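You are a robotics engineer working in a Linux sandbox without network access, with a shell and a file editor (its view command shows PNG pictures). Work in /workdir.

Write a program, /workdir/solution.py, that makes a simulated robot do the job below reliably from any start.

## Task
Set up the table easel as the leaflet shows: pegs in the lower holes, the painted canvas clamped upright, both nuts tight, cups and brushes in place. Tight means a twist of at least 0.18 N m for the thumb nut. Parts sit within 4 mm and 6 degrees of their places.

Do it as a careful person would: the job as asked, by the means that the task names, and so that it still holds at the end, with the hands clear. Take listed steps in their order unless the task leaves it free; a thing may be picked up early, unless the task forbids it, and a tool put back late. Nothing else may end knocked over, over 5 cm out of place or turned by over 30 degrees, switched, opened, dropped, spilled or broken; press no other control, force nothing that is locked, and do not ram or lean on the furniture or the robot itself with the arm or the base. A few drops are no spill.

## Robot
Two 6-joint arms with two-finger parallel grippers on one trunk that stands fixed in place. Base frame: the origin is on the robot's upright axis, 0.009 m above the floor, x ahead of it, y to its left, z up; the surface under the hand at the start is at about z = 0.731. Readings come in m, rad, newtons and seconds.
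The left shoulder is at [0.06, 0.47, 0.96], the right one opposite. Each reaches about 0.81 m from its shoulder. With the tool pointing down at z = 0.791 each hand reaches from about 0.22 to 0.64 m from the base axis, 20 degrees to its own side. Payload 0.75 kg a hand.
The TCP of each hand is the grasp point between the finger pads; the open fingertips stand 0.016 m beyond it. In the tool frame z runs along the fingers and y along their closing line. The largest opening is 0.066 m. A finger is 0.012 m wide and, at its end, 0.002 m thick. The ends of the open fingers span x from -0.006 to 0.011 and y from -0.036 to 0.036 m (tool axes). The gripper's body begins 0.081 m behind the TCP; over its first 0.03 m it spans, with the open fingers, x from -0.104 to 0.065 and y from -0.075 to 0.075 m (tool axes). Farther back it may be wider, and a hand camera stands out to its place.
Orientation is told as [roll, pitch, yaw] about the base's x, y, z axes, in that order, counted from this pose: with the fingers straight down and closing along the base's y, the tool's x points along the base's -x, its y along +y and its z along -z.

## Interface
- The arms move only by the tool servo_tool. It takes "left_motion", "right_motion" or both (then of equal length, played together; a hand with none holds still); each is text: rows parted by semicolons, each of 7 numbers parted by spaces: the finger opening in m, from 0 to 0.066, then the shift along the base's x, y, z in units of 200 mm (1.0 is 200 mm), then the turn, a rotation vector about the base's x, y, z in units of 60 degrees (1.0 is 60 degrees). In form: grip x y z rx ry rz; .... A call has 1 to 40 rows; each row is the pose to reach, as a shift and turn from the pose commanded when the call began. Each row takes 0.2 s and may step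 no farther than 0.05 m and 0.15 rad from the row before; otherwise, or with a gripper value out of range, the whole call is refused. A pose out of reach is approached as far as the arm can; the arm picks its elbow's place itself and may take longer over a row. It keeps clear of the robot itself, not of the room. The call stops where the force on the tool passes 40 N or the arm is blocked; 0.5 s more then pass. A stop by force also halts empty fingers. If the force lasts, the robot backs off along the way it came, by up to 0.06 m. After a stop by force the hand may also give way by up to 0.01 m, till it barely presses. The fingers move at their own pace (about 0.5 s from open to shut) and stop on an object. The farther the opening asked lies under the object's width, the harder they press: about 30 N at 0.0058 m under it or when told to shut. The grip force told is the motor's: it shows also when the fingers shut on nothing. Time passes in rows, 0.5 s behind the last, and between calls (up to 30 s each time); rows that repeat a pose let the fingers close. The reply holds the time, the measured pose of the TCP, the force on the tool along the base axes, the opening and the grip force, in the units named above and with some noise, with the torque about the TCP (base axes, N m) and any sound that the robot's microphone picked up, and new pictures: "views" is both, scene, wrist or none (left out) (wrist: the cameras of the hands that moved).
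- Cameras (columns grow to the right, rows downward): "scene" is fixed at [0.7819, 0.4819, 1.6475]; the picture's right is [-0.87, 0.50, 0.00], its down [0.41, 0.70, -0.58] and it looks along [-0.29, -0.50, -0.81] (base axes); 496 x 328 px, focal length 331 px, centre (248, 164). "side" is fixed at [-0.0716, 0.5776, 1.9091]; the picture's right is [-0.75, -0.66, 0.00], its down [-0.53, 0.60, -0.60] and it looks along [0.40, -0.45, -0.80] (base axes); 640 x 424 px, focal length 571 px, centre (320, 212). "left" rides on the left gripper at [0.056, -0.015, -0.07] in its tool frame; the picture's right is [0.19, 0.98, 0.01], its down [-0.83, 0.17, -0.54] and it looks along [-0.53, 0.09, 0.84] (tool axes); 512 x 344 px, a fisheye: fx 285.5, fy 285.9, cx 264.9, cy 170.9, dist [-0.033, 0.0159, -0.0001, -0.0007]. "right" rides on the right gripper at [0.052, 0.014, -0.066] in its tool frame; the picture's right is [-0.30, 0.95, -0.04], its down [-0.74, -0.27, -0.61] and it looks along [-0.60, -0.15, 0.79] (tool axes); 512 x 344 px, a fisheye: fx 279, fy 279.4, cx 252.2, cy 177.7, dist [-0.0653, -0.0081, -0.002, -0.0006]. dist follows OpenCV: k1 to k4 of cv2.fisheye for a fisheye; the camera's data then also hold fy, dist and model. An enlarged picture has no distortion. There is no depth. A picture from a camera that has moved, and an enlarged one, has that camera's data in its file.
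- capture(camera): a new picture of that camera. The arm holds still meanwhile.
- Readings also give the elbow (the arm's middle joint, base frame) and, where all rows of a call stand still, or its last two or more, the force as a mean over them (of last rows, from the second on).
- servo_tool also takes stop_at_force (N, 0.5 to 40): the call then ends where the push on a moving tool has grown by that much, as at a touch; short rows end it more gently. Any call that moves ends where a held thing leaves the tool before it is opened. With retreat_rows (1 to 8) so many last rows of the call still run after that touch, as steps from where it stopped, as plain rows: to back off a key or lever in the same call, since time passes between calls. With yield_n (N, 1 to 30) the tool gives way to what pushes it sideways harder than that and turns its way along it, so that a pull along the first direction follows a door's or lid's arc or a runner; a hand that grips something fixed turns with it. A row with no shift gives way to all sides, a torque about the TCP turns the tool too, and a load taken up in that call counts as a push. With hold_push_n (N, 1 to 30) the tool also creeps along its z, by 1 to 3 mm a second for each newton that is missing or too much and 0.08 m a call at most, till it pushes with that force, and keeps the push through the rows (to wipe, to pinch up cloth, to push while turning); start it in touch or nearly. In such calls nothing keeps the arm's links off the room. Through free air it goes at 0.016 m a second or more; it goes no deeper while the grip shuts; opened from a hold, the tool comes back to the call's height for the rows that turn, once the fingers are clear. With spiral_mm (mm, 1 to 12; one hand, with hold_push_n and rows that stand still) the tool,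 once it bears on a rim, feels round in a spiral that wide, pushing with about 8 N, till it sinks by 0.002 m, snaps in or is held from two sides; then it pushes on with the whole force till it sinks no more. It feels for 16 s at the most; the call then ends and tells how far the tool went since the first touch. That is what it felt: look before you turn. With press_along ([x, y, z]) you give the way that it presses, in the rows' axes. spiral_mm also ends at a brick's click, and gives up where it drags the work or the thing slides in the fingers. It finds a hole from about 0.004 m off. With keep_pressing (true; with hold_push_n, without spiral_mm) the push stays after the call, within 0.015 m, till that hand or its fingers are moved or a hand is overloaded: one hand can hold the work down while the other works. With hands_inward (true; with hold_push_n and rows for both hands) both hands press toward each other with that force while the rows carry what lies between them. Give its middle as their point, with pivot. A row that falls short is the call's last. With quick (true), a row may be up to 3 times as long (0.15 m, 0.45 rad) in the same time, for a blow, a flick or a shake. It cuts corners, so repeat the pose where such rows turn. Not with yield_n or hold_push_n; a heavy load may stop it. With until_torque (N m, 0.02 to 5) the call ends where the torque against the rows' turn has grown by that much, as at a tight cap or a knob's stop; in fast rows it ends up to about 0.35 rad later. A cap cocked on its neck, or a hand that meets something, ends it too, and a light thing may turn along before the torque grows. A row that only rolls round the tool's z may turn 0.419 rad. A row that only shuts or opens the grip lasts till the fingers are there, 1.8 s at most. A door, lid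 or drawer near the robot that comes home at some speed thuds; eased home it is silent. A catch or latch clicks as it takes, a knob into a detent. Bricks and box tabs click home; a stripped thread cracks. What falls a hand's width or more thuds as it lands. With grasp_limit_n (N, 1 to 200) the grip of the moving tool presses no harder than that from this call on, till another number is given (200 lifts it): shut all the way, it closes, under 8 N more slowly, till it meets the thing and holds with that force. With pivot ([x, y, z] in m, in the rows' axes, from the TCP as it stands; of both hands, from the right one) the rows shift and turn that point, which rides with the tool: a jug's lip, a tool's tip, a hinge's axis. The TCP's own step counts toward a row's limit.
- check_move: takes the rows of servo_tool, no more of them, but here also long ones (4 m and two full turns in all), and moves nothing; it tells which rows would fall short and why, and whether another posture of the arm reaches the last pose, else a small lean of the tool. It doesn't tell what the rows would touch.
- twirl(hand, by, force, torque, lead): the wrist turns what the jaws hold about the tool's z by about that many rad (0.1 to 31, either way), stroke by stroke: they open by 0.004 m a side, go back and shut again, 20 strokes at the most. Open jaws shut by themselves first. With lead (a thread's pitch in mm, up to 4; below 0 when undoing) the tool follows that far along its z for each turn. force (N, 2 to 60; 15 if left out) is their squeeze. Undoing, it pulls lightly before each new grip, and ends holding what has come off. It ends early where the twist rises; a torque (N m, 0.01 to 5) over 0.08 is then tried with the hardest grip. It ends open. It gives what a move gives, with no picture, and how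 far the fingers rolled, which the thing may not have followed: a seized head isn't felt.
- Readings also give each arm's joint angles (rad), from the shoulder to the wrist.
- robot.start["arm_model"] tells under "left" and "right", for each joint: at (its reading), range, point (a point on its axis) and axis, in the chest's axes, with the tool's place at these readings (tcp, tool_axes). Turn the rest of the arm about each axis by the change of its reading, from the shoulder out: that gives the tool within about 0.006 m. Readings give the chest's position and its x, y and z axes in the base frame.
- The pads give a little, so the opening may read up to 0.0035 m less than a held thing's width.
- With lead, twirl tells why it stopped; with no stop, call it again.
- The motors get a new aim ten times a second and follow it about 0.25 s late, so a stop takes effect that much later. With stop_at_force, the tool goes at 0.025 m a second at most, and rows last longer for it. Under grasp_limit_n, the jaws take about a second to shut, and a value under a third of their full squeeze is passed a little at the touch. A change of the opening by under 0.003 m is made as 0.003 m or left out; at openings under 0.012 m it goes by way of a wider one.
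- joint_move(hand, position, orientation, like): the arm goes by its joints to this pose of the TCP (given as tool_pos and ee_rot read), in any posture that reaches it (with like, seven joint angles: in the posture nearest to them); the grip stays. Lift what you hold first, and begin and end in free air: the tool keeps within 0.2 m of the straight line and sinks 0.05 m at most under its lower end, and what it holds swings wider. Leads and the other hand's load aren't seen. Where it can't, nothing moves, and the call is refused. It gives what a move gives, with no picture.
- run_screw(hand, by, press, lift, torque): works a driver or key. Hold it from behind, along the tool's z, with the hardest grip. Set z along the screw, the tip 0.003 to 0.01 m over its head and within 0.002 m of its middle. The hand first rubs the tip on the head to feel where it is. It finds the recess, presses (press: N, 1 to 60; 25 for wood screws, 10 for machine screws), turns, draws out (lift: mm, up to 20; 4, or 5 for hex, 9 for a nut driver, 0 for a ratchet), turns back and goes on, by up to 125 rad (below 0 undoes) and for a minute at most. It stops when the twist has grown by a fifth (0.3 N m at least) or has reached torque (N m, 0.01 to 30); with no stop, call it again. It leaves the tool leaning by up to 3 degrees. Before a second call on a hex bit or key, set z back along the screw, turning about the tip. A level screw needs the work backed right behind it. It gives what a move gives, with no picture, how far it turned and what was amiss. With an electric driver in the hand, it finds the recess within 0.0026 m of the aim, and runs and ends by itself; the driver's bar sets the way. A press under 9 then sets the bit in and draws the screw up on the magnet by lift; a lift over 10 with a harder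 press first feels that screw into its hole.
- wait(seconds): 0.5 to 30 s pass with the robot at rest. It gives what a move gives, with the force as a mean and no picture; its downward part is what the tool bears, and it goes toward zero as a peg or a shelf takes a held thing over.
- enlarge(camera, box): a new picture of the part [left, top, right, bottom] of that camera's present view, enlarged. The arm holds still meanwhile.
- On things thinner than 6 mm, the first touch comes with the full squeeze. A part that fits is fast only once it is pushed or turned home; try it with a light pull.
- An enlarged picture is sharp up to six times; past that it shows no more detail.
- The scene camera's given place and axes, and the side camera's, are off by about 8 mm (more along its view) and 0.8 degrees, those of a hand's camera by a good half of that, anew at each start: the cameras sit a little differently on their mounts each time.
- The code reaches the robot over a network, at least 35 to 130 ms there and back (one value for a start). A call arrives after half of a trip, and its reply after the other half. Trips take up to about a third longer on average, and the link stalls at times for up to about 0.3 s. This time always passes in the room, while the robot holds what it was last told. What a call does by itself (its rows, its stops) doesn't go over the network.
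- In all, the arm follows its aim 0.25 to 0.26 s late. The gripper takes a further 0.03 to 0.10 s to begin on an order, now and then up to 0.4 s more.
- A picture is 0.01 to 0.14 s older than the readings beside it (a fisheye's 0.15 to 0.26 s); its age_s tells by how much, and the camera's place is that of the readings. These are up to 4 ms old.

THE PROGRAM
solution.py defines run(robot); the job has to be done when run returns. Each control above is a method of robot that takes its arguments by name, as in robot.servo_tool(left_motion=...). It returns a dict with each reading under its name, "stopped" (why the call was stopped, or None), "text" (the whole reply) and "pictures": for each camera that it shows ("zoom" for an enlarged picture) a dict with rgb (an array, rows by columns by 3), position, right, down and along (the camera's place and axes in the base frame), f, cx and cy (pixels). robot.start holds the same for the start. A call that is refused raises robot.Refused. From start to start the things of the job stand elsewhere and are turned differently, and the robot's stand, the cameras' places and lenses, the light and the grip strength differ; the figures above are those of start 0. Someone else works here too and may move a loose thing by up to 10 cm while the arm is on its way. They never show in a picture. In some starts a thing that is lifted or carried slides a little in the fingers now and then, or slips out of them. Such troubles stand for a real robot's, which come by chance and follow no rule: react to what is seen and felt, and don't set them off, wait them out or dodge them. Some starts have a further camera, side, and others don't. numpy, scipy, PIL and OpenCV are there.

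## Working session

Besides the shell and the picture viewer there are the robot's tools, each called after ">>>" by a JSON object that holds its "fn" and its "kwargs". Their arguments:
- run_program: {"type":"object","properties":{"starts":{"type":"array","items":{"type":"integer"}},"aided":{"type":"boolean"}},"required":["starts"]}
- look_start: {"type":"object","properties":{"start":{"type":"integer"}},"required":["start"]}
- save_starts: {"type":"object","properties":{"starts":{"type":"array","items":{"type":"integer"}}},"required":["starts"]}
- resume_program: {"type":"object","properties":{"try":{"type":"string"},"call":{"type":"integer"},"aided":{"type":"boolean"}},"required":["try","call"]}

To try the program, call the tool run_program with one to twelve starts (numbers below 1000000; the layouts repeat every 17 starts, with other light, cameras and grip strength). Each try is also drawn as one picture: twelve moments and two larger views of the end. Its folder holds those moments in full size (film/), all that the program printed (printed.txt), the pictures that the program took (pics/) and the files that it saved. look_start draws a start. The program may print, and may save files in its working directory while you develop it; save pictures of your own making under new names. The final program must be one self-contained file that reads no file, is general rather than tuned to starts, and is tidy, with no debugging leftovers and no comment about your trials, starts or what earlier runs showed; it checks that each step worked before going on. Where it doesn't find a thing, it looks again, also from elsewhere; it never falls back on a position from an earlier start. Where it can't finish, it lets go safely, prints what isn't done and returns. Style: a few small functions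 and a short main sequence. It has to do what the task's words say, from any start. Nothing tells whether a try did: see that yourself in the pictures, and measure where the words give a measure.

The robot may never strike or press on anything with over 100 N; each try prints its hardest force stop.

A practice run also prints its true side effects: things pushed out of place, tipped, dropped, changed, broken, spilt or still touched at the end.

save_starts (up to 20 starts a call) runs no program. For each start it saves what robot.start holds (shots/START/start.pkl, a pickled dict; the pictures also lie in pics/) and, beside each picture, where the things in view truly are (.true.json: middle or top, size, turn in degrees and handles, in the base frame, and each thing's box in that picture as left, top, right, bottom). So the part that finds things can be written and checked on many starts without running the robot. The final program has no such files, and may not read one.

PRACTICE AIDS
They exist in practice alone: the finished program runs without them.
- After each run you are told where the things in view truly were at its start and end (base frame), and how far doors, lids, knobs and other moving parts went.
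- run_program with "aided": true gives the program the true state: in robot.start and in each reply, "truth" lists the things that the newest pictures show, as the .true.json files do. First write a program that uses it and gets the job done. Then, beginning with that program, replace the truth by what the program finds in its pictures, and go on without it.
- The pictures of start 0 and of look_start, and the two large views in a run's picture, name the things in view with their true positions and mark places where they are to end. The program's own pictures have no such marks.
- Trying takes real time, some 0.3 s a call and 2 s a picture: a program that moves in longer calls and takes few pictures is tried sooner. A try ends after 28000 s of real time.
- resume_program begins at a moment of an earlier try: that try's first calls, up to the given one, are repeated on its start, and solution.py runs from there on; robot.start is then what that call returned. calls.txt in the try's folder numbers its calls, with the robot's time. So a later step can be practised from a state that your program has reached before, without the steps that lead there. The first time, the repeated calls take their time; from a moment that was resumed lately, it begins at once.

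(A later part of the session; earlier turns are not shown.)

```bash
cd /workdir && for r in 054 055 056 057 058; do echo == $r; grep "PEG" runs/${r}_start54/log.txt | cut -c1-170 | head -16; done; for s in 69 73 75 77; do echo == $s; grep PEG runs/059_start$s/log.txt | sed 's/ cla.*//' | cut -c6-140 | tail -13; done
```

```text
== 054
PEGS after ledge peg [-60,-8,58]/83 peg [59,-8,58]/83 upr [-61,0,119]/10 upr [59,2,119]/10 led [-1,-9,76]/7 can [254,174,57]/0 cla [-258,111,5]/0 [583 t957 cpu16]
PEGS after canvas peg [-60,-8,58]/84 peg [59,-8,58]/83 upr [-61,0,119]/10 upr [59,1,119]/10 led [-1,-9,76]/7 can [1,-14,130]/12 cla [-258,111,5]/0 [638 t1040 cpu22]
PEGS after clamp peg [-60,-8,58]/84 peg [59,-8,58]/84 upr [-61,0,119]/11 upr [59,2,119]/11 led [-1,-9,76]/7 can [1,-13,130]/11 cla [0,-5,184]/14 [723 t1177 cpu40]
PEGS after head rail peg [-60,-8,58]/84 peg [59,-8,58]/84 upr [-61,0,119]/11 upr [59,2,119]/11 led [-1,-9,76]/7 can [1,-13,130]/11 cla [0,-5,184]/14 [783 t1265 cpu43]
PEGS after nut peg [-60,-8,58]/84 peg [59,-8,58]/84 upr [-61,0,119]/10 upr [59,2,119]/10 led [-1,-9,76]/7 can [1,-13,130]/11 cla [0,-5,184]/13 [841 t1355 cpu46]
PEGS stroke 3 0.12 peg [-60,-8,58]/84 peg [59,-8,58]/84 upr [-61,0,119]/10 upr [59,2,119]/10 led [-1,-9,76]/7 can [1,-14,130]/11 cla [0,-5,184]/12 [862 t1395 cpu48]
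PEGS stroke 6 0.12 peg [-59,-8,58]/84 peg [60,-8,58]/84 upr [-60,0,119]/10 upr [60,2,119]/10 led [0,-9,76]/7 can [2,-12,130]/11 cla [0,-5,184]/12 [875 t1425 cpu48]
PEGS stroke 9 0.12 peg [-59,-8,58]/84 peg [60,-8,58]/84 upr [-60,0,119]/10 upr [60,1,119]/10 led [0,-9,76]/7 can [2,-12,130]/11 cla [0,-5,184]/12 [888 t1454 cpu48]
PEGS stroke 12 0.12 peg [-59,-8,58]/84 peg [60,-8,58]/84 upr [-60,0,119]/10 upr [60,2,119]/10 led [0,-9,76]/7 can [3,-12,130]/11 cla [0,-5,184]/11 [901 t1484 cpu48]
PEGS stroke 15 0.12 peg [-59,-8,58]/84 peg [61,-8,58]/84 upr [-60,0,119]/10 upr [60,1,119]/10 led [1,-9,77]/7 can [3,-12,130]/11 cla [0,-5,184]/11 [914 t1514 cpu48]
PEGS stroke 18 0.12 peg [-59,-8,58]/84 peg [61,-8,58]/83 upr [-60,0,119]/10 upr [60,2,119]/10 led [1,-9,77]/7 can [3,-12,130]/11 cla [0,-4,184]/11 [927 t1542 cpu48]
PEGS stroke 21 0.12 peg [-59,-9,58]/84 peg [61,-9,58]/84 upr [-59,0,119]/10 upr [60,2,119]/10 led [1,-8,76]/10 can [3,-12,130]/10 cla [0,-4,183]/11 [940 t1574 cpu49]
PEGS stroke 24 0.12 peg [-59,-10,59]/84 peg [60,-10,59]/84 upr [-60,0,119]/10 upr [60,2,119]/10 led [1,-9,76]/10 can [4,-12,130]/10 cla [1,-5,183]/10 [953 t1604 cpu49]
PEGS stroke 26 0.12 peg [-59,-10,59]/84 peg [60,-10,59]/84 upr [-60,0,119]/10 upr [60,2,119]/11 led [1,-9,76]/10 can [4,-12,130]/10 cla [1,-5,183]/10 [963 t1617 cpu49]
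PEGS stroke 27 0.5 peg [-59,-11,59]/85 peg [60,-12,59]/85 upr [-60,-1,119]/10 upr [60,0,119]/10 led [1,-10,75]/10 can [3,-13,130]/10 cla [0,-6,183]/11 [969 t1628 cpu49]
PEGS stroke 28 0.5 peg [-59,-12,59]/85 peg [60,-13,59]/85 upr [-60,0,119]/10 upr [60,0,119]/10 led [0,-10,75]/10 can [3,-13,130]/10 cla [0,-6,183]/11 [974 t1639 cpu49]
== 055
PEGS start peg [-59,-12,59]/85 peg [60,-13,59]/86 upr [-60,0,119]/10 upr [60,1,119]/10 led [1,-10,75]/11 can [3,-13,129]/11 cla [0,-5,183]/11 [1062 t1760 cpu4]
PEGS A light down peg [-59,-14,57]/88 peg [60,-16,57]/91 upr [-60,1,119]/11 upr [60,2,119]/11 led [0,-9,75]/11 can [3,-12,128]/11 cla [0,-4,182]/11 [1083 t1806 cpu4]
PEGS A light down peg [-59,-18,55]/101 peg [61,-18,54]/106 upr [-60,1,119]/11 upr [60,2,119]/11 led [1,-10,72]/11 can [4,-13,126]/11 cla [0,-4,179]/11 [1104 t1855 cpu5]
PEGS B light peg [-59,-18,53]/107 peg [61,-18,53]/107 upr [-60,1,119]/11 upr [60,2,119]/11 led [1,-10,72]/11 can [4,-13,126]/11 cla [0,-4,179]/11 [1121 t1892 cpu6]
PEGS B light peg [-59,-18,53]/107 peg [60,-18,53]/107 upr [-60,1,119]/10 upr [60,2,119]/10 led [1,-10,72]/10 can [4,-13,126]/11 cla [0,-4,179]/11 [1138 t1929 cpu6]
PEGS C grip only peg [-59,-18,53]/107 peg [61,-18,53]/107 upr [-60,1,119]/11 upr [60,2,119]/11 led [1,-10,72]/11 can [4,-13,126]/11 cla [0,-4,179]/11 [1148 t1939 cpu7]
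PEGS C grip only peg [-59,-18,53]/107 peg [61,-18,53]/107 upr [-60,1,119]/11 upr [60,2,119]/11 led [1,-10,72]/11 can [4,-13,126]/11 cla [0,-4,179]/11 [1157 t1946 cpu8]
PEGS D swing only peg [-59,-18,53]/107 peg [60,-18,53]/107 upr [-60,1,119]/11 upr [60,2,119]/10 led [1,-10,72]/11 can [4,-13,126]/11 cla [0,-4,179]/11 [1165 t1956 cpu8]
PEGS D swing only peg [-59,-18,53]/107 peg [60,-18,53]/107 upr [-60,1,119]/11 upr [60,2,119]/11 led [1,-10,72]/11 can [4,-13,126]/11 cla [1,-4,179]/11 [1172 t1968 cpu9]
== 056
PEGS start peg [-59,-12,59]/85 peg [60,-13,59]/86 upr [-60,0,119]/10 upr [60,1,119]/10 led [1,-10,75]/11 can [3,-13,129]/11 cla [0,-5,183]/11 [1062 t1760 cpu3]
PEGS idle 20 peg [-59,-12,59]/85 peg [60,-13,59]/86 upr [-60,0,119]/10 upr [60,1,119]/10 led [1,-10,75]/11 can [3,-13,129]/11 cla [0,-5,183]/11 [1068 t1783 cpu4]
PEGS gripped peg [-59,-12,59]/85 peg [60,-13,59]/86 upr [-60,0,119]/10 upr [60,0,119]/10 led [1,-9,76]/10 can [3,-13,129]/10 cla [0,-6,183]/10 [1074 t1786 cpu4]
PEGS held 10 peg [-59,-13,59]/86 peg [61,-15,58]/87 upr [-60,0,119]/10 upr [60,0,119]/10 led [1,-9,76]/10 can [3,-13,129]/10 cla [0,-6,183]/10 [1080 t1800 cpu4]
PEGS held 20 peg [-59,-14,58]/87 peg [61,-16,57]/89 upr [-60,0,119]/10 upr [60,0,119]/10 led [0,-10,75]/11 can [3,-13,129]/10 cla [0,-6,183]/11 [1086 t1812 cpu4]
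PEGS half swing peg [-59,-15,58]/87 peg [61,-17,57]/90 upr [-60,0,119]/11 upr [60,1,119]/11 led [1,-10,74]/11 can [3,-13,129]/11 cla [1,-4,182]/11 [1092 t1817 cpu5]
PEGS swing peg [-59,-16,57]/89 peg [60,-19,56]/96 upr [-60,0,119]/10 upr [60,0,119]/10 led [0,-11,73]/11 can [4,-14,127]/11 cla [1,-5,181]/11 [1098 t1824 cpu5]
PEGS opened peg [-59,-16,57]/89 peg [60,-19,56]/98 upr [-60,0,119]/10 upr [60,1,119]/10 led [0,-11,73]/11 can [4,-14,126]/11 cla [0,-5,181]/11 [1104 t1828 cpu5]
PEGS idle 10 peg [-59,-16,57]/89 peg [60,-19,56]/98 upr [-60,0,119]/10 upr [60,1,119]/10 led [0,-11,73]/11 can [4,-14,126]/11 cla [0,-5,181]/11 [1110 t1841 cpu5]
PEGS 2 grips peg [-59,-16,57]/90 peg [60,-18,55]/100 upr [-60,0,119]/10 upr [60,1,119]/10 led [0,-11,73]/11 can [4,-14,126]/11 cla [0,-5,181]/11 [1119 t1849 cpu6]
PEGS free swings peg [-59,-16,57]/90 peg [60,-18,55]/100 upr [-60,0,119]/10 upr [60,1,119]/10 led [0,-11,73]/11 can [4,-14,126]/11 cla [0,-5,181]/11 [1126 t1860 cpu6]
== 057
PEGS pushing peg [-59,-12,59]/84 peg [60,-13,59]/85 upr [-60,0,119]/11 upr [60,1,119]/11 led [1,-9,76]/11 can [4,-12,130]/11 cla [1,-5,183]/11 [1056 t1760 cpu2]
PEGS pushed peg [-59,-12,59]/84 peg [60,-13,59]/85 upr [-60,0,119]/11 upr [60,1,119]/11 led [1,-9,76]/11 can [4,-12,130]/11 cla [1,-5,183]/11 [1058 t1761 cpu2]
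PEGS pushing peg [-59,-11,59]/83 peg [59,-12,59]/85 upr [-60,0,119]/11 upr [60,1,119]/11 led [0,-9,76]/11 can [3,-12,130]/11 cla [0,-5,184]/11 [1072 t1791 cpu6]
PEGS pushed peg [-59,-12,59]/84 peg [59,-13,59]/84 upr [-60,0,119]/11 upr [60,1,119]/11 led [1,-9,77]/11 can [3,-12,130]/11 cla [0,-5,184]/11 [1074 t1792 cpu6]
PEGS start peg [-59,-12,59]/84 peg [59,-13,59]/84 upr [-60,0,119]/11 upr [60,1,119]/11 led [1,-9,77]/11 can [3,-12,130]/11 cla [0,-5,184]/11 [1088 t1824 cpu17]
PEGS lip 3 1 peg [-59,-12,59]/84 peg [59,-13,58]/86 upr [-60,-1,119]/10 upr [60,0,119]/10 led [0,-10,76]/4 can [3,-14,131]/11 cla [0,-6,184]/11 [1101 t1840 cpu18]
PEGS lip 3 20 peg [-59,-12,59]/84 peg [60,-14,58]/87 upr [-60,-1,119]/10 upr [60,0,119]/10 led [0,-10,76]/4 can [3,-15,130]/11 cla [0,-6,184]/11 [1107 t1863 cpu18]
PEGS lip 3 30 peg [-59,-12,59]/85 peg [60,-15,58]/87 upr [-60,-1,119]/10 upr [60,0,119]/10 led [0,-10,76]/4 can [3,-14,129]/11 cla [0,-6,184]/11 [1113 t1896 cpu18]
PEGS lip 3 30 peg [-59,-12,59]/85 peg [60,-16,57]/89 upr [-60,-1,119]/10 upr [60,0,119]/10 led [0,-10,76]/4 can [3,-14,129]/11 cla [0,-7,184]/11 [1119 t1930 cpu18]
PEGS lip 3 30 peg [-59,-12,59]/85 peg [59,-18,56]/94 upr [-60,-1,119]/10 upr [60,0,119]/10 led [0,-11,75]/5 can [3,-15,128]/12 cla [1,-6,183]/12 [1125 t1962 cpu19]
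PEGS again peg [-59,-12,59]/85 peg [59,-19,56]/94 upr [-60,0,119]/10 upr [60,0,119]/10 led [0,-10,74]/11 can [4,-14,127]/11 cla [1,-5,182]/11 [1146 t1993 cpu21]
PEGS held 10 peg [-60,-14,58]/87 peg [59,-20,54]/98 upr [-60,0,119]/10 upr [60,0,119]/10 led [0,-10,73]/11 can [4,-14,127]/11 cla [0,-6,181]/11 [1153 t2007 cpu22]
PEGS held 10 peg [-60,-15,57]/88 peg [59,-20,54]/99 upr [-60,0,119]/10 upr [60,0,119]/10 led [0,-11,73]/11 can [4,-14,127]/12 cla [0,-6,181]/12 [1159 t2020 cpu22]
PEGS held 20 peg [-59,-19,55]/100 peg [59,-20,54]/101 upr [-60,0,119]/10 upr [60,0,119]/10 led [0,-11,72]/11 can [3,-15,125]/11 cla [-1,-6,180]/11 [1165 t2044 cpu22]
PEGS lip 3 1 peg [-59,-19,55]/101 peg [59,-20,54]/102 upr [-60,0,119]/10 upr [60,0,119]/10 led [0,-11,72]/10 can [3,-15,125]/12 cla [0,-6,180]/12 [1177 t2058 cpu24]
PEGS lip 3 10 peg [-59,-19,55]/101 peg [59,-20,54]/101 upr [-60,0,119]/10 upr [60,1,119]/10 led [0,-11,72]/8 can [3,-14,125]/12 cla [0,-5,180]/12 [1183 t2072 cpu24]
== 058
PEGS stroke 3 0.12 peg [-60,-8,58]/84 peg [60,-8,58]/85 upr [-60,0,119]/10 upr [60,0,119]/10 led [0,-10,76]/5 can [2,-14,129]/11 cla [0,-6,184]/12 [875 t1415 cpu5]
PEGS stroke 6 0.12 peg [-59,-8,58]/84 peg [60,-8,58]/85 upr [-60,0,119]/10 upr [60,0,119]/10 led [0,-10,76]/5 can [3,-14,129]/12 cla [0,-6,184]/12 [888 t1446 cpu5]
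PEGS stroke 9 0.12 peg [-60,-8,58]/84 peg [60,-9,58]/85 upr [-60,0,119]/10 upr [60,0,119]/10 led [0,-10,76]/5 can [3,-14,129]/12 cla [0,-6,184]/12 [901 t1474 cpu5]
PEGS stroke 12 0.12 peg [-60,-8,58]/84 peg [60,-9,58]/85 upr [-60,0,119]/10 upr [60,0,119]/10 led [0,-10,76]/5 can [3,-14,129]/12 cla [0,-6,184]/12 [914 t1504 cpu5]
PEGS stroke 15 0.12 peg [-60,-8,58]/84 peg [60,-9,58]/85 upr [-60,0,119]/10 upr [60,0,119]/10 led [0,-10,76]/5 can [3,-15,129]/12 cla [0,-7,184]/12 [927 t1534 cpu6]
PEGS stroke 18 0.12 peg [-60,-8,58]/84 peg [60,-9,58]/85 upr [-60,0,119]/10 upr [60,0,119]/10 led [0,-10,76]/5 can [3,-15,129]/12 cla [0,-7,184]/12 [940 t1563 cpu6]
PEGS stroke 21 0.12 peg [-60,-8,58]/84 peg [60,-9,58]/85 upr [-60,0,119]/10 upr [60,0,119]/10 led [0,-10,76]/5 can [3,-15,129]/12 cla [0,-7,184]/12 [953 t1592 cpu6]
PEGS stroke 24 0.12 peg [-60,-8,58]/84 peg [60,-8,58]/86 upr [-60,0,119]/10 upr [60,0,119]/10 led [0,-10,76]/4 can [3,-15,129]/12 cla [0,-7,184]/12 [966 t1623 cpu6]
PEGS stroke 26 0.12 peg [-60,-8,58]/84 peg [60,-8,58]/85 upr [-60,0,119]/10 upr [60,1,119]/10 led [0,-10,76]/5 can [3,-15,129]/12 cla [-1,-6,184]/12 [976 t1637 cpu6]
PEGS stroke 27 0.5 peg [-60,-8,58]/84 peg [60,-8,58]/85 upr [-60,0,119]/10 upr [60,0,119]/10 led [0,-10,76]/5 can [3,-15,129]/12 cla [-1,-6,184]/12 [982 t1647 cpu6]
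PEGS stroke 28 0.5 peg [-60,-8,58]/84 peg [60,-8,58]/85 upr [-60,0,119]/10 upr [60,0,119]/10 led [0,-10,76]/5 can [3,-15,129]/12 cla [-1,-6,184]/12 [987 t1658 cpu6]
PEGS stroke 29 0.27 peg [-60,-8,58]/84 peg [60,-8,58]/85 upr [-60,0,119]/10 upr [60,1,119]/10 led [0,-10,76]/5 can [4,-15,129]/12 cla [0,-6,184]/12 [992 t1663 cpu6]
PEGS after nut peg [-60,-8,58]/84 peg [60,-8,58]/84 upr [-60,0,119]/11 upr [60,1,119]/10 led [0,-9,76]/7 can [4,-14,129]/12 cla [0,-5,183]/12 [1077 t1784 cpu13]
PEGS stroke 3 0.12 peg [-60,-8,58]/85 peg [60,-8,58]/84 upr [-60,0,119]/10 upr [60,1,119]/11 led [-1,-10,76]/5 can [3,-14,129]/13 cla [0,-6,184]/13 [1103 t1840 cpu17]
PEGS stroke 6 0.12 peg [-60,-8,58]/85 peg [60,-8,58]/84 upr [-60,0,119]/10 upr [60,1,119]/10 led [-1,-10,76]/5 can [3,-16,130]/13 cla [0,-6,184]/13 [1116 t1876 cpu17]
PEGS stroke 9 0.12 peg [-60,-8,58]/85 peg [59,-8,58]/84 upr [-60,0,119]/10 upr [59,1,119]/10 led [-1,-10,76]/5 can [3,-15,130]/13 cla [0,-6,184]/13 [1129 t1913 cpu17]
== 69
after
after head rail peg [-60,-9,58]/84 peg [60,-8,58]/84 led [-1,-9,75]/7 can [0,-12,130]/11
stroke 1 0.12 peg [-60,-9,58]/85 peg [60,-8,58]/84 led [0,-10,76]/4 can [1,-14,129]/11
stroke 9 0.12 peg [-60,-10,58]/86 peg [60,-8,58]/84 led [0,-10,76]/4 can [1,-14,129]/11
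stroke 17 0.12 peg [-60,-10,58]/86 peg [60,-8,58]/84 led [0,-10,76]/4 can [2,-15,129]/12
stroke 25 0.27 peg [-60,-9,58]/85 peg [60,-8,58]/84 led [0,-10,76]/5 can [1,-15,129]/13
after nut peg [-60,-9,58]/84 peg [60,-8,58]/84 led [0,-10,75]/6 can [1,-15,129]/13
stroke 1 0.12 peg [-60,-9,58]/85 peg [60,-8,58]/84 led [0,-10,75]/5 can [1,-15,129]/13
stroke 9 0.12 peg [-60,-9,58]/85 peg [60,-8,58]/84 led [-1,-10,76]/5 can [1,-15,129]/13
stroke 17 0.12 peg [-60,-10,58]/85 peg [60,-8,58]/84 led [-1,-10,76]/5 can [1,-15,129]/13
after nut peg [-60,-10,58]/84 peg [59,-9,58]/84 led [-1,-10,75]/6 can [1,-15,129]/13
after blue brush peg [-60,-9,58]/84 peg [59,-9,58]/84 led [-1,-10,75]/6 can [1,-15,129]/13
end blu [126,42,53]/0 cro [-1,1,43]/10 cup [-122,-31,-2]/0 cup [-122,38,10]/0 bas [0,4,8]/0 upr [-60,0,119]/10 upr [59,0,119]/10 gre [1
== 73
after
after head rail peg [-60,-8,58]/84 peg [60,-9,58]/84 led [1,-9,76]/10 can [0,-12,129]/10
stroke 1 0.12 peg [-60,-8,58]/84 peg [60,-9,58]/85 led [0,-10,75]/5 can [-1,-14,130]/11
stroke 9 0.12 peg [-60,-8,58]/84 peg [60,-9,58]/85 led [0,-10,75]/5 can [0,-14,130]/11
stroke 17 0.12 peg [-61,-8,58]/84 peg [60,-9,58]/85 led [0,-10,75]/5 can [0,-15,129]/11
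stroke 25 0.27 peg [-60,-8,58]/84 peg [60,-10,58]/85 led [0,-10,75]/5 can [1,-14,129]/12
after nut peg [-60,-8,58]/84 peg [60,-9,58]/84 led [0,-9,76]/6 can [1,-14,129]/12
stroke 1 0.12 peg [-60,-8,58]/85 peg [60,-9,58]/84 led [0,-10,75]/5 can [1,-14,129]/12
stroke 9 0.12 peg [-60,-8,58]/85 peg [60,-9,58]/84 led [0,-10,75]/5 can [1,-15,129]/12
stroke 17 0.5 peg [-60,-8,58]/84 peg [60,-9,58]/84 led [-1,-10,75]/6 can [1,-15,129]/13
after nut peg [-60,-8,58]/84 peg [60,-9,58]/84 led [-1,-10,75]/6 can [1,-15,129]/13
after blue brush led [-1,-10,75]/6 can [1,-15,129]/13
end blu [126,42,52]/0 cro [1,1,43]/10 cup [-123,-30,-2]/0 cup [-121,40,10]/0 bas [0,4,8]/0 upr [-59,1,118]/10 upr [60,0,118]/10 gre [12
== 75
after canvas peg [-60,-9,58]/83 peg [60,-8,58]/83 led [0,-10,75]/7 can [0,-14,130]/11
after
after head rail peg [-60,-9,58]/84 peg [60,-8,58]/84 led [1,-10,75]/7 can [0,-14,130]/11
stroke 1 0.12 peg [-60,-9,58]/84 peg [60,-8,58]/85 led [0,-10,75]/5 can [-1,-14,130]/11
stroke 9 0.12 peg [-60,-9,58]/84 peg [60,-8,58]/85 led [0,-11,75]/5 can [0,-15,129]/11
stroke 17 0.12 peg [-60,-9,58]/84 peg [60,-8,58]/85 led [0,-10,75]/5 can [0,-16,129]/11
after nut peg [-60,-9,58]/84 peg [60,-8,58]/84 led [0,-10,75]/7 can [-1,-14,129]/12
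stroke 1 0.12 peg [-59,-9,58]/85 peg [60,-8,58]/84 led [1,-10,76]/5 can [0,-16,129]/12
stroke 9 0.12 peg [-60,-9,58]/85 peg [59,-8,58]/84 led [-1,-10,76]/5 can [-1,-15,129]/12
stroke 17 0.12 peg [-61,-9,58]/85 peg [59,-8,58]/84 led [-1,-10,76]/4 can [-2,-15,129]/13
after nut peg [-60,-8,58]/84 peg [60,-8,58]/84 led [0,-10,75]/6 can [0,-16,129]/13
after blue brush peg [-60,-8,58]/84 peg [60,-8,58]/84 led [0,-10,75]/6 can [0,-16,129]/13
end blu [127,42,53]/0 cro [1,1,43]/10 cup [-121,-30,-2]/0 cup [-121,39,10]/0 bas [0,4,8]/0 upr [-59,1,119]/10 upr [61,0,119]/10 gre [12
== 77
after
after head rail peg [-60,-9,58]/84 peg [60,-9,58]/84 led [0,-9,76]/7 can [0,-12,130]/10
stroke 1 0.12 peg [-61,-8,58]/84 peg [59,-8,58]/85 led [-1,-10,76]/4 can [-1,-13,130]/10
stroke 9 0.12 peg [-60,-9,58]/84 peg [60,-10,58]/86 led [0,-10,76]/4 can [1,-15,129]/11
stroke 17 0.5 peg [-60,-9,58]/84 peg [60,-10,58]/85 led [0,-10,76]/4 can [0,-16,129]/12
after nut peg [-60,-9,58]/84 peg [60,-9,58]/84 led [0,-10,75]/7 can [0,-14,129]/12
stroke 1 0.12 peg [-59,-9,58]/85 peg [60,-9,58]/84 led [1,-10,76]/5 can [0,-16,129]/12
stroke 9 0.12 peg [-60,-9,58]/85 peg [59,-8,58]/85 led [0,-10,75]/5 can [-1,-15,129]/13
stroke 17 0.12 peg [-60,-9,58]/85 peg [59,-8,58]/85 led [0,-10,75]/5 can [0,-16,129]/13
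stroke 25 0.27 peg [-60,-9,58]/85 peg [59,-8,58]/85 led [0,-10,75]/5 can [0,-16,129]/13
after nut peg [-60,-8,58]/84 peg [59,-7,59]/84 led [0,-9,76]/6 can [1,-15,129]/13
after blue brush peg [-60,-9,58]/84 peg [59,-8,58]/84 led [-1,-10,75]/6 can [-1,-15,129]/13
end blu [126,43,53]/0 cro [-1,0,43]/10 cup [-122,38,10]/0 cup [-122,-30,-2]/0 bas [0,4,8]/0 upr [-60,0,119]/10 upr [59,1,119]/10 gre [1
```

```bash
cd /workdir && ls && wc -l src/*.py && cat src/hh_touch.py src/i_nuts.py src/j_main.py
```

```text
pics
runs
shots
solution.py
src
start0
tmp
tools
   258 src/a_geometry.py
   108 src/b_parts.py
   250 src/c_arm.py
   242 src/d_vision.py
   166 src/e_plan.py
   231 src/ee_grips.py
   307 src/f_bench.py
   187 src/g_search.py
   353 src/h_skills.py
    93 src/hh_touch.py
   116 src/i_nuts.py
    68 src/j_main.py
  2379 total


# ---------------------------------------------------------------- pressing with the fingertips

def touches(bench, arm, spot, way, obstacles, count=8000):
    """The cost of bringing shut fingertips along a way to a spot, and the tool's poses before the spot and on it."""
    axes = facing(way + bench.chance.normal(size=(count, 3)) * 0.8, bench.chance.normal(size=(count, 3)))
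    axes = axes[axes[:, :, 2] @ way > 0.4]
    ends = FINGERTIP @ np.swapaxes(axes, 1, 2)
    lead = np.clip(np.diff(ends @ way) / (4 * MM), -0.5, 0.5)       # toward the end of their edge that comes first
    tools = np.tile(np.eye(4), (len(axes), 1, 1))
    tools[:, :3, :3], tools[:, :3, 3] = axes, spot - ends[:, 0] * (0.5 - lead) - ends[:, 1] * (0.5 + lead)
    series = np.stack([pose(-way * 0.018) @ tools @ STAND_OFF, pose(-way * 0.018) @ tools, tools], 1)
    costs = strain(arm, series, obstacles, 0) + np.arccos(axes[:, :, 2] @ way) ** 2
    return costs.min(), series[costs.argmin(), 1:]


def touch(bench, arm, before, on):
    """Shut the fingers and bring them to a part."""
    way = unit(on[:3, 3] - before[:3, 3])
    bench.park(bench.other(arm))
    arm.grip(0)
    bench.go(arm, arm.solve(before))
    arm.settle(shifted(before, way * 4 * MM), way, PAD, 0.8 * MM, tries=4)
    arm.slide(on, 0.003)


def draw_back(arm, before):
    arm.relax()
    arm.slide(before)
    arm.slide(before @ STAND_OFF)
    arm.opening = WIDE_OPEN / 2


def press(arm, on, way):
    """Go on from a touch with a light force. Tells whether the fingers come to bear on something."""
    arm.bear(way * 3.5, carry(on, PAD))
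    for _ in range(3):
        depth = twist_to(on, arm.pose)[:3] @ way
        arm.slide(shifted(on, way * depth), 0.003)
        if twist_to(on, arm.pose)[:3] @ way < depth + 1.2 * MM:
            return True
    return False


@contextlib.contextmanager
def ledge_steadied(bench, arm, busy):
    """Keep a fingertip on the ledge's lip, clear of the busy spheres. A ledge that tips back works the pegs out."""
    ledge = bench.fitted("ledge")
    down, obstacles = -ledge.pose[:3, 2], bench.round_about(ledge)
    spot = min(carry(ledge.pose, LIP_ENDS), key=lambda end: norm(end - arm.shoulder))
    inward, obstacles.spheres = ledge.pose[:3, 1] + 0.7 * unit(ledge.pose[:3, 3] - spot), busy
    cost, tools = touches(bench, arm, spot, down, obstacles)
    for shift in (0, 3 * MM, 6 * MM) if np.isfinite(cost) else ():
        before, on = pose(inward * shift) @ tools
        touch(bench, arm, before, on)
        try:
            if press(arm, on, down):
                return (yield)
        finally:
            draw_back(arm, before)
    raise Trouble("no hand can steady the ledge")


def canvas_offset(bench, canvas):
    """How far the canvas lies from the middle of the ledge, as seen at both of its side edges."""
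    views, canvas.local = [], canvas.seat.local
    for x in (-CANVAS_EDGE, -CANVAS_EDGE, CANVAS_EDGE, CANVAS_EDGE):
        edge = slab(Z * 0.025, Z * 0.07, canvas.pose @ mm(x, 0, 0))
        points = np.vstack([edge.corners(0.005), edge.corners(0.025)])
        views.append(bench.look(bench.arm_for(edge), points, [canvas], [canvas] + views[-1:]))
    bench.register(views, canvas.seat, canvas)
    update(bench, canvas, views, [0.005, 0.002, 0.003, 0.02, 0.01, 0.015], slides=SIDEWAYS)
    return carry(inverse(canvas.seat.pose), canvas.pose[:3, 3])[0]


def centre_canvas(bench, canvas):
    """The canvas may wander along the ledge as the nuts are turned. Push it back by its edge."""
    seat, side = canvas.seat, 0
    stops = {way: way * (CANVAS_EDGE + 1) * MM for way in (-1, 0, 1)}       # where a push from each side is to end
    for _ in range(7):
        off = canvas_offset(bench, canvas)
        if abs(off) < 2 * MM:
            return
        stops[side] -= 0.7 * off
        side = np.sign(off)
        spot = carry(seat.pose, (stops[side], 0, 0.045))
        options = [(*touches(bench, arm, spot, -side * seat.pose[:3, 0], bench.round_about(canvas)), arm) for arm in bench.arms]
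        cost, (before, on), arm = min(options, key=lambda option: option[0])
        if np.isfinite(cost):
            touch(bench, arm, before, on)
            draw_back(arm, before)
    raise Trouble("the canvas does not stay in the middle")


# ---------------------------------------------------------------- turning the nuts

SEATED, TIGHT, AMPLE = 0.12, 0.21, 0.34         # twists in N m
NUT_WIDTH, ROUND_NUT = 0.026, 0.038             # the fingers' opening in a stroke and between strokes
OVER_NUT = 0.03                                 # the height that they come from


def best_stroke(bench, nut, home):
    """The arm, and the tool's poses in the nut's frame, for a long clockwise stroke at a small slant."""
    obstacles, options = bench.round_about(nut), []
    for arm in bench.arms:
        for grip in usable_grips(arm, "nut"):
            tools = hinge(2, -np.arange(48) * 15 * DEG) @ shifted(grip.tool, grip.tool[:3, 2] * (5, 5, 0) * MM)
            turning, rising = (np.tile(strain(arm, home @ np.stack([tools, then], 1)[:24], obstacles, grip.opening), 2)
                               for then in (np.roll(tools, -1, 0), pose(Z * OVER_NUT) @ tools))
            for first, count in np.ndindex(24, 12):
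                worst = turning[first:first + count].max(initial=0.6 * rising[first + count // 2])
                options.append((10 * grip.cost + worst + 12 / (count + 0.1), arm, tools[first:first + count + 1]))
    _, arm, tools = min(options, key=lambda option: option[0])
    if len(tools) < 4:
        raise Trouble("no hand can turn the nut")
    return arm, tools


class Winder:
    """A hand that turns a nut stroke by stroke, swinging round the nut's axis."""

    def __init__(self, bench, nut, home):
        self.arm, tools = best_stroke(bench, nut, home)
        self.tool, self.span, self.home = tools[0], 15 * (len(tools) - 1), home
        self.angle = self.entry = self.span // 30 * 15
        swept = arm_beads(self.arm, self.arm.solve(home @ tools), hand_beads(self.arm, ROUND_NUT)).reshape(-1, 4)
        self.room = swept[swept[:, 3] > 0.012] + (0, 0, 0, 0.015)

    def come(self, bench, nut):
        self.arm.opening = ROUND_NUT
        bench.go(self.arm, self.arm.solve(self.tool_at(self.entry, OVER_NUT)))
        update(bench, nut, [bench.zoom(self.arm, nut.corners(0.012))], LOOSE, tries=20, slides=[pose(-Z * THREAD)])
        self.home = self.home @ pose(np.clip(carry(inverse(self.home), nut.pose[:3, 3]), -4 * MM, 4 * MM) * (1, 1, 0))
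        self.arm.slide(self.tool_at(self.entry, 4 * MM))
        self.arm.settle(self.tool_at(self.entry), -self.home[:3, 2], PAD, 0.8 * MM, tries=4)

    def tool_at(self, angle, height=0):
        return self.home @ hinge(2, -angle * DEG, Z * height) @ self.tool

    def swing(self, angle, pace, **options):
        """Tells whether the hand got to the angle."""
        angles = np.linspace(self.angle, angle, int(abs(angle - self.angle) / pace) + 2)[1:]
        before, ended = self.arm.joints, self.arm.follow(self.arm.solve(self.tool_at(angles)), 0.033, 40, **options)
        self.angle = angle - twist_to(self.tool_at(angle), self.arm.pose)[3:] @ self.home[:3, 2] / DEG
        if ended and self.arm.opening:
            self.arm.learn(before)
        return ended

    def check_grip(self):
        if not holds(self.arm, NUT_WIDTH):
            raise Trouble("the fingers lost the nut")

    @contextlib.contextmanager
    def gripping(self, angle):
        self.swing(angle, 7)
        self.arm.grip(0, grasp_limit_n=200)
        try:
            self.check_grip()
            yield
            self.check_grip()
        finally:
            self.arm.grip(ROUND_NUT)

    def resists(self, length, pace):
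        """Turn the nut by length in steps of pace (degrees). Tells whether it resisted."""
        with self.gripping((self.span - length) / 2):
            return not self.swing((self.span + length) / 2, pace, until_torque=SEATED)

    def torque_at(self, angle):
        self.swing(angle, 2)
        return self.arm.reading("ft_torque") @ self.home[:3, 2]

    def twist(self):
        """Turn on till the twist is ample, the fingers have slipped or the easel turns along. Gives the greatest twist."""
        first, *angles = self.span / 2 + np.arange(-18, 19, 4)
        self.swing(first, 7)
        idle, greatest = np.median([self.torque_at(angle) for angle in angles]), 0
        with self.gripping(first):
            for angle in angles:
                greatest = max(greatest, self.torque_at(angle) - idle)
                if greatest > AMPLE or norm(carry(self.arm.pose, PAD) - carry(self.tool_at(angle), PAD)) > 6 * MM:
                    break
        return greatest

    def wind(self):
        """Run the nut down and tighten it. Tells whether it has borne enough twist twice running."""
        seated = any(self.resists(self.span, 6) and self.resists(36, 2) for _ in range(3600 // self.span))
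        return seated and any(self.twist() > TIGHT and self.twist() > TIGHT for _ in range(5))

    def leave(self):
        self.swing(self.entry, 7)
        self.arm.slide(self.tool_at(self.entry, OVER_NUT))


def tighten(bench, nut, seat):
    winder = Winder(bench, nut, seat.pose @ pose(-Z * THREAD))
    helper = bench.other(winder.arm)
    with ledge_steadied(bench, helper, winder.room):
        winder.come(bench, nut)
        try:
            tight = winder.wind()
        finally:
            winder.leave()
    bench.park(helper)
    bench.find_base(winder.arm)
    nut.pose = winder.home if tight else nut.pose
    if abs(misplacement(bench, winder.arm, nut, seat)[2] + THREAD) > 2.5 * MM or not tight:
        raise Trouble("the nut is not tight")


# ---------------------------------------------------------------- the job

def loose_part(bench, seat):
    """A part for the seat: the one in hand, else the nearest. One that was lost or never seen is searched for."""
    if seat.name in bench.last_seen or all(thing.fitted for thing in bench.things if thing.name == seat.name):
        look_for(bench, seat)
    return min((thing for thing in bench.things if thing.name == seat.name and not thing.fitted),
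               key=lambda part: part.failures - 9 * bool(part.holder) + norm(part.pose[:3, 3] - seat.pose[:3, 3]))


def put_in(bench, part, seat):
    try:
        if part.holder is bench.base and seat.bears(part):
            arm = bench.arm_for(part)
        else:
            arm, at = fetch(bench, part, seat)
            set_down(bench, arm, part, seat, at)
        confirm(bench, arm, part, seat)
        if part.name == "nut":
            tighten(bench, part, seat)
        part.fitted = True
    except bench.mishaps:
        part.failures += 1
        raise


def install(bench, seat, tries=14):
    """Get a part into its seat and see that it is there."""
    for _ in range(tries - 1):
        try:
            return put_in(bench, loose_part(bench, seat), seat)
        except bench.mishaps:
            recover(bench)
    return put_in(bench, loose_part(bench, seat), seat)


def go_over(bench):
    """See that the parts that only rest on the pegs are still in their places."""
    centre_canvas(bench, bench.fitted("canvas"))
    for part in map(bench.fitted, ("ledge", "clamp")):
        confirm(bench, bench.arm_for(part), part, part.seat)


def withdraw(bench):
    """Lay down what the hands still hold, and take them out of the way."""
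    for arm in bench.arms:
        with contextlib.suppress(*bench.mishaps):
            for part in bench.loads(arm):
                lay_down(bench, arm, part)
            bench.park(arm)


def run(robot):
    bench = Bench(robot)
    steps = leaflet_steps(bench.base)
    try:
        bench.survey()
        take_stock(bench, [seat.name for seat in steps])
        while steps:
            install(bench, steps[0])
            steps.pop(0)
        go_over(bench)
    except bench.mishaps as trouble:
        print(f"Stopped: {trouble}.", *(f"Not done: {seat.name}." for seat in steps))
    finally:
        withdraw(bench)
```

```bash
cd /workdir && cat tools/full.sh tools/go.sh tools/sum.sh tools/dev_trace.py tools/dev_peg.py tools/build.py
```

```text
#!/bin/bash
cd /workdir; python tools/build.py tools/dev_common.py tools/dev_setup.py tools/dev_trace.py $@
#!/bin/bash
# go.sh TRY tag "steps"
echo "KS = [$3]" > /workdir/tmp/ks.py
python /workdir/tools/resume.py $1 $2 tools/dev_trace.py tmp/ks.py $4
#!/bin/bash
for d in /workdir/runs/$1_*; do echo "== $(basename $d) $(tail -2 $d/printed.txt | tr '\n' ' ' | cut -c1-200)"; grep -h "TROUBLE\|CALL\|Error" $d/log.txt | sed "s/'_run_module_as_main', //; s/'_run_code', //; s/'<module>', //; s/'run', //; s/'install', //; s/'//g" | cut -c1-${2:-150} | head -${3:-12}; done
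import sys, traceback, resource
MAIN = Bench
BENCH = []
def now(): return f"[{BENCH[0].arms[0].robot.n} t{BENCH[0].arms[0].reply['time_s']:.0f} cpu{time.process_time():.0f}]"
def callers(): return [f.name for f in traceback.extract_stack() if f.name not in ('wrap', 'callers', '<genexpr>', '<lambda>')]
def wrap(owner, name):
    def deco(g):
        f = getattr(owner, name) if owner else globals()[name]
        def wrap(*a, **k): return g(f, *a, **k)
        setattr(owner, name, wrap) if owner else globals().__setitem__(name, wrap)
    return deco
@wrap(Trouble, '__init__')
def _(f, e, *a): f(e, *a); log('  TROUBLE', now(), a, [c for c in callers() if c != '_'][-6:])
@wrap(Bench, '__init__')
def _(f, b, r): BENCH[:] = [b]; f(b, r)
@wrap(Bench, 'refit')
def _(g, b, th, views, *a, **k):
    f = g(b, th, views, *a, **k); C = [c for c in callers() if c not in ('_', 'update', 'judge')]
    if 'likeliest' in C: return f
    if f.support < .68 or C[-1] in ('misplacement', 'line_up', 'update_hold', 'canvas_offset'): show(views, [(th.shape, f.pose)], C[-1] + '_' + th.name)
    if f.support < .62 or C[-1] in ('misplacement', 'update_hold', 'canvas_offset'): pickle.dump(dict(tag=C[-1], result=f.pose, views=[dict(pack(v), free=v.free, cast=v.cast, doubt=v.doubt) for v in views], name=th.name, pose=th.pose, a=a, k=k, things=[(t.name, t.pose) for t in b.things if t is not th], mat=b.mat.pose), open(f'fit{SHOTS[0]:03d}.pkl', 'wb'))
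    log('   ', SHOTS[0], C[-1], th.name, 'moved', (twist_to(th.pose, f.pose) / U6).round(1), 'sup', round(f.support, 2), f.count, round(f.merit, 2)); return f
@wrap(Bench, 'register')
def _(f, b, views, seat, part):
    if seat.name in ('nut', 'peg') and len(views) == 3: pickle.dump(dict(views=[dict(pack(v), free=v.free, cast=v.cast, doubt=v.doubt) for v in views], name=part.name, pose=part.pose, seat=seat.local, things=[(t.name, t.pose) for t in b.things if t is not part], mat=b.mat.pose), open(f'reg{SHOTS[0]:03d}.pkl', 'wb'))
    p = [v.pose[:3, 3].copy() for v in views]; f(b, views, seat, part); log('    register', *[f'{((v.pose[:3, 3] - q) / MM).round(1)}~{(np.diag(v.doubt)[:2] ** .5 / MM).round(1)}' for v, q in zip(views, p)])
@wrap(None, 'likeliest')
def _(f, b, g, name, *a):
    s, t = f(b, g, name, *a); log('  likeliest', name, a, round(s, 2), (t.pose[:3, 3] / MM).round(), round(yaw_of(t.pose) / DEG), 'tilt', round(np.arccos(min(t.pose[2, 2], 1)) / DEG)); return s, t
@wrap(Plan, '__init__')
def _(f, p, b, part, seat):
    f(p, b, part, seat); a, g = p.holds[p.first]; m = p.moves.get(p.first, [None])[0]
    log('  plan', now(), part.name, round(p.cost, 2), a.name, 'pad', (carry(g.tool, PAD) / MM).round(), 'z', g.tool[:3, 2], 'y', g.tool[:3, 1].round(), 'seat' if m is seat else ('stand', m.local[:3, 3].round(3).tolist()) if isinstance(m, Seat) else m)
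@wrap(Descent, 'sink')
def _(f, d, aside, force=0):
    p = d.place / MM; r = f(d, aside, force); log('    sink', (np.array(aside) / MM).round(1), force, p.round(1), '->', (d.place / MM).round(1), (twist_to(d.at, d.part.pose)[3:] @ d.axes / DEG).round(1), 'F', (d.arm.reading('wrist_force') @ d.axes).round(), 'w', round(d.arm.reading('width') / MM, 1), d.arm.reading('grasp_force'), now()); return r
@wrap(None, 'misplacement')
def _(f, b, arm, part, seat):
    r = f(b, arm, part, seat); log('  MISPLACED', part.name, (r / MM).round(1), 'tilt', round(np.arccos(min(1, part.pose[:3, 2] @ seat.pose[:3, 2])) / DEG, 1)); return r
@wrap(Winder, 'swing')
def _(f, w, *a, **k):
    r = f(w, *a, **k)
    if k:
        w.count = getattr(w, 'count', 0) + 1
        if not r or a[1] == 2 or w.count % 6 == 1: log('    stroke', w.count, w.arm.name, w.span, a, k['until_torque'], 'STOP' if not r else '', round(w.angle), ((carry(inverse(w.tool_at(w.angle)) @ w.arm.pose, PAD) - PAD) @ w.tool[:3, :3].T / MM).round(1), 'T', (w.arm.reading('ft_torque') @ w.home[:3, 2]).round(2), 'F', (w.arm.reading('wrist_force') @ w.home[:3, :3]).round(), w.arm.reading('width'), now())
    return r
@wrap(Winder, 'torque_at')
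def _(f, w, a):
    r = f(w, a); w.seen.append((r, w.arm.reading('width') / MM, norm(carry(w.arm.pose, PAD) - carry(w.tool_at(a), PAD)) / MM, np.cross(w.arm.pose[:3, 3] - carry(w.arm.pose, PAD), w.arm.reading('wrist_force')) @ w.home[:3, 2])); return r
@wrap(Winder, 'twist')
def _(f, w):
    w.seen = []; r = f(w); S = np.array(w.seen); log('    twist', round(r, 2), 'idle', (S[:9, 0] * 100).round().astype(int), 'T', (S[9:, 0] * 100).round().astype(int), 'w', (S[9:, 1] * 10 - 250).round().astype(int), 'drift', S[9:, 2].max().round(1), 'lever', (S[9:, 3] - np.median(S[:9, 3]))[S[9:, 0].argmax()].round(2), now()); return r
@wrap(None, 'press')
def _(f, a, on, way): r = f(a, on, way); log('  press', r, (twist_to(on, a.pose)[:3] / MM).round(1), a.reading('wrist_force')); return r
@wrap(None, 'canvas_offset')
def _(f, b, c): r = f(b, c); log('  CANVAS', (carry(inverse(c.seat.pose), c.pose[:3, 3]) / MM).round(1)); return r
@wrap(Arm, 'travel')
def _(f, a, path, *k):
    r = f(a, path, *k); e = twist_to(a.tool_at(path[-1]), a.pose) / U6
    if r and norm(e[:3]) > 6: log('  ASTRAY', now(), a.name, e.round(1), 'joints', ((a.joints - path[-1]) / DEG).round(1), 'at', (path[-1] / DEG).round(), callers()[-4:])
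    return r
@wrap(None, 'install')
def _(f, b, seat, *a):
    k = sum(t.fitted for t in b.things); save(b, f's{k}'); log('STEP', k, seat.name, now()); return f(b, seat, *a)
@wrap(None, 'tighten')
def _(f, b, *a): save(b, f'n{sum(t.fitted for t in b.things)}'); return f(b, *a)
@wrap(None, 'touch')
def _(f, b, a, before, on): f(b, a, before, on); log('  touch', a.name, (unit(on[:3, 3] - before[:3, 3]) @ on[:3, :3]).round(2), (twist_to(on, a.pose)[:3] / MM).round(1), a.reading('wrist_force'), now()); a.on = on
@wrap(Winder, 'wind')
def _(f, w):
    a = BENCH[0].other(w.arm); tell = lambda: log('  helper', (twist_to(a.on, a.pose)[:3] / MM).round(1), a.reading('wrist_force'))
    tell(); r = f(w); tell(); return r
@wrap(None, 'withdraw')
def _(f, b):
    save(b, 'end'); f(b); print('fitted', sum(t.fitted for t in b.things), now(), 'MB', resource.getrusage(0).ru_maxrss // 1000)
@wrap(None, 'take_stock')
def _(f, b, *a):
    E = np.array([twist_to(b.base.pose, v.pose @ s) / U6 for v, s, k in b.sightings]); log('SURVEY', len(E), np.sqrt((E ** 2).mean(0)), now()); f(b, *a)
@wrap(None, 'run')
def _(f, robot):
    try:
        if 'STATE' not in globals(): return f(Counted(robot))
        b = resumed(robot); S = leaflet_steps(b.base)
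        for t in b.things:
            if t.holder is b.base: t.seat = min((s for s in S if s.name == t.name), key=lambda s: norm(s.pose[:3, 3] - t.pose[:3, 3]))
        try:
            for k in KS:
                if k == 16: go_over(b); continue
                if k == 17: canvas_offset(b, b.fitted('canvas')); continue
                part = next((t for t in b.things if t.holder is b.base and t.seat is S[k]), None)
                if part and part.name == 'nut': part.fitted = False; tighten(b, part, S[k]); part.fitted = True
                elif not part: install(b, S[k])
        except Trouble as e: print(e)
        withdraw(b)
    except Exception: log(traceback.format_exc()); raise
def pegs(tag):
    b = BENCH[0]; R = b.arms[0].robot; T = {}
    if 'truth' not in R.start: return
    for cam in ('scene', 'side', 'left', 'right'):
        try:
            for t in R.capture(camera=cam).get('truth', []): T[t['name'], tuple(np.round(t['centre'], 2))] = t
        except R.Refused: pass
        if sum(k[0] == 'rest peg' for k in T) == 2: break
    T = list(T.values()); base = next((t for t in T if t['name'] == 'easel base'), None)
    if not base: return
    F = inverse(shifted(true_pose(base), Z * FEET * MM) @ SOCKETS[0] @ mm(60, 0, SOCKET_FLOOR))
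    names = ('rest peg', 'picture ledge', 'painted canvas', 'top clamp') if tag != 'end' else sorted({t['name'] for t in T})
    log('PEGS', tag, *[f"{kind_of(t['name'])[:3]} {(carry(F, t['centre']) / MM).round().astype(int).tolist()}/{t.get('tilt')}".replace(', ', ',') for n in names for t in sorted(T, key=lambda t: carry(F, t['centre'])[0]) if t['name'] == n], now())
@wrap(None, 'put_in')
def _(f, b, part, seat):
    f(b, part, seat)
    if part.name in ('ledge', 'canvas', 'clamp', 'head rail', 'nut', 'blue brush'): pegs('after ' + part.name)
@wrap(None, 'withdraw')
def _(f, b): f(b); pegs('end')
@wrap(Winder, 'stroke')
def _(f, w, *a):
    r = f(w, *a)
    if w.count % 8 == 1: pegs(f'stroke {w.count} {a[0]}')
    return r
# usage: build.py [dev files...]  -> solution.py = src/*.py + dev files
import sys,glob
def source(): return ''.join(open(f).read() for f in sorted(glob.glob('/workdir/src/*.py')))
if __name__=='__main__':
    s=source()+''.join('\n'+open(f).read() for f in sys.argv[1:])
    compile(s,'solution.py','exec');open('/workdir/solution.py','w').write(s);print(len(s.split('\n')),'lines')
```

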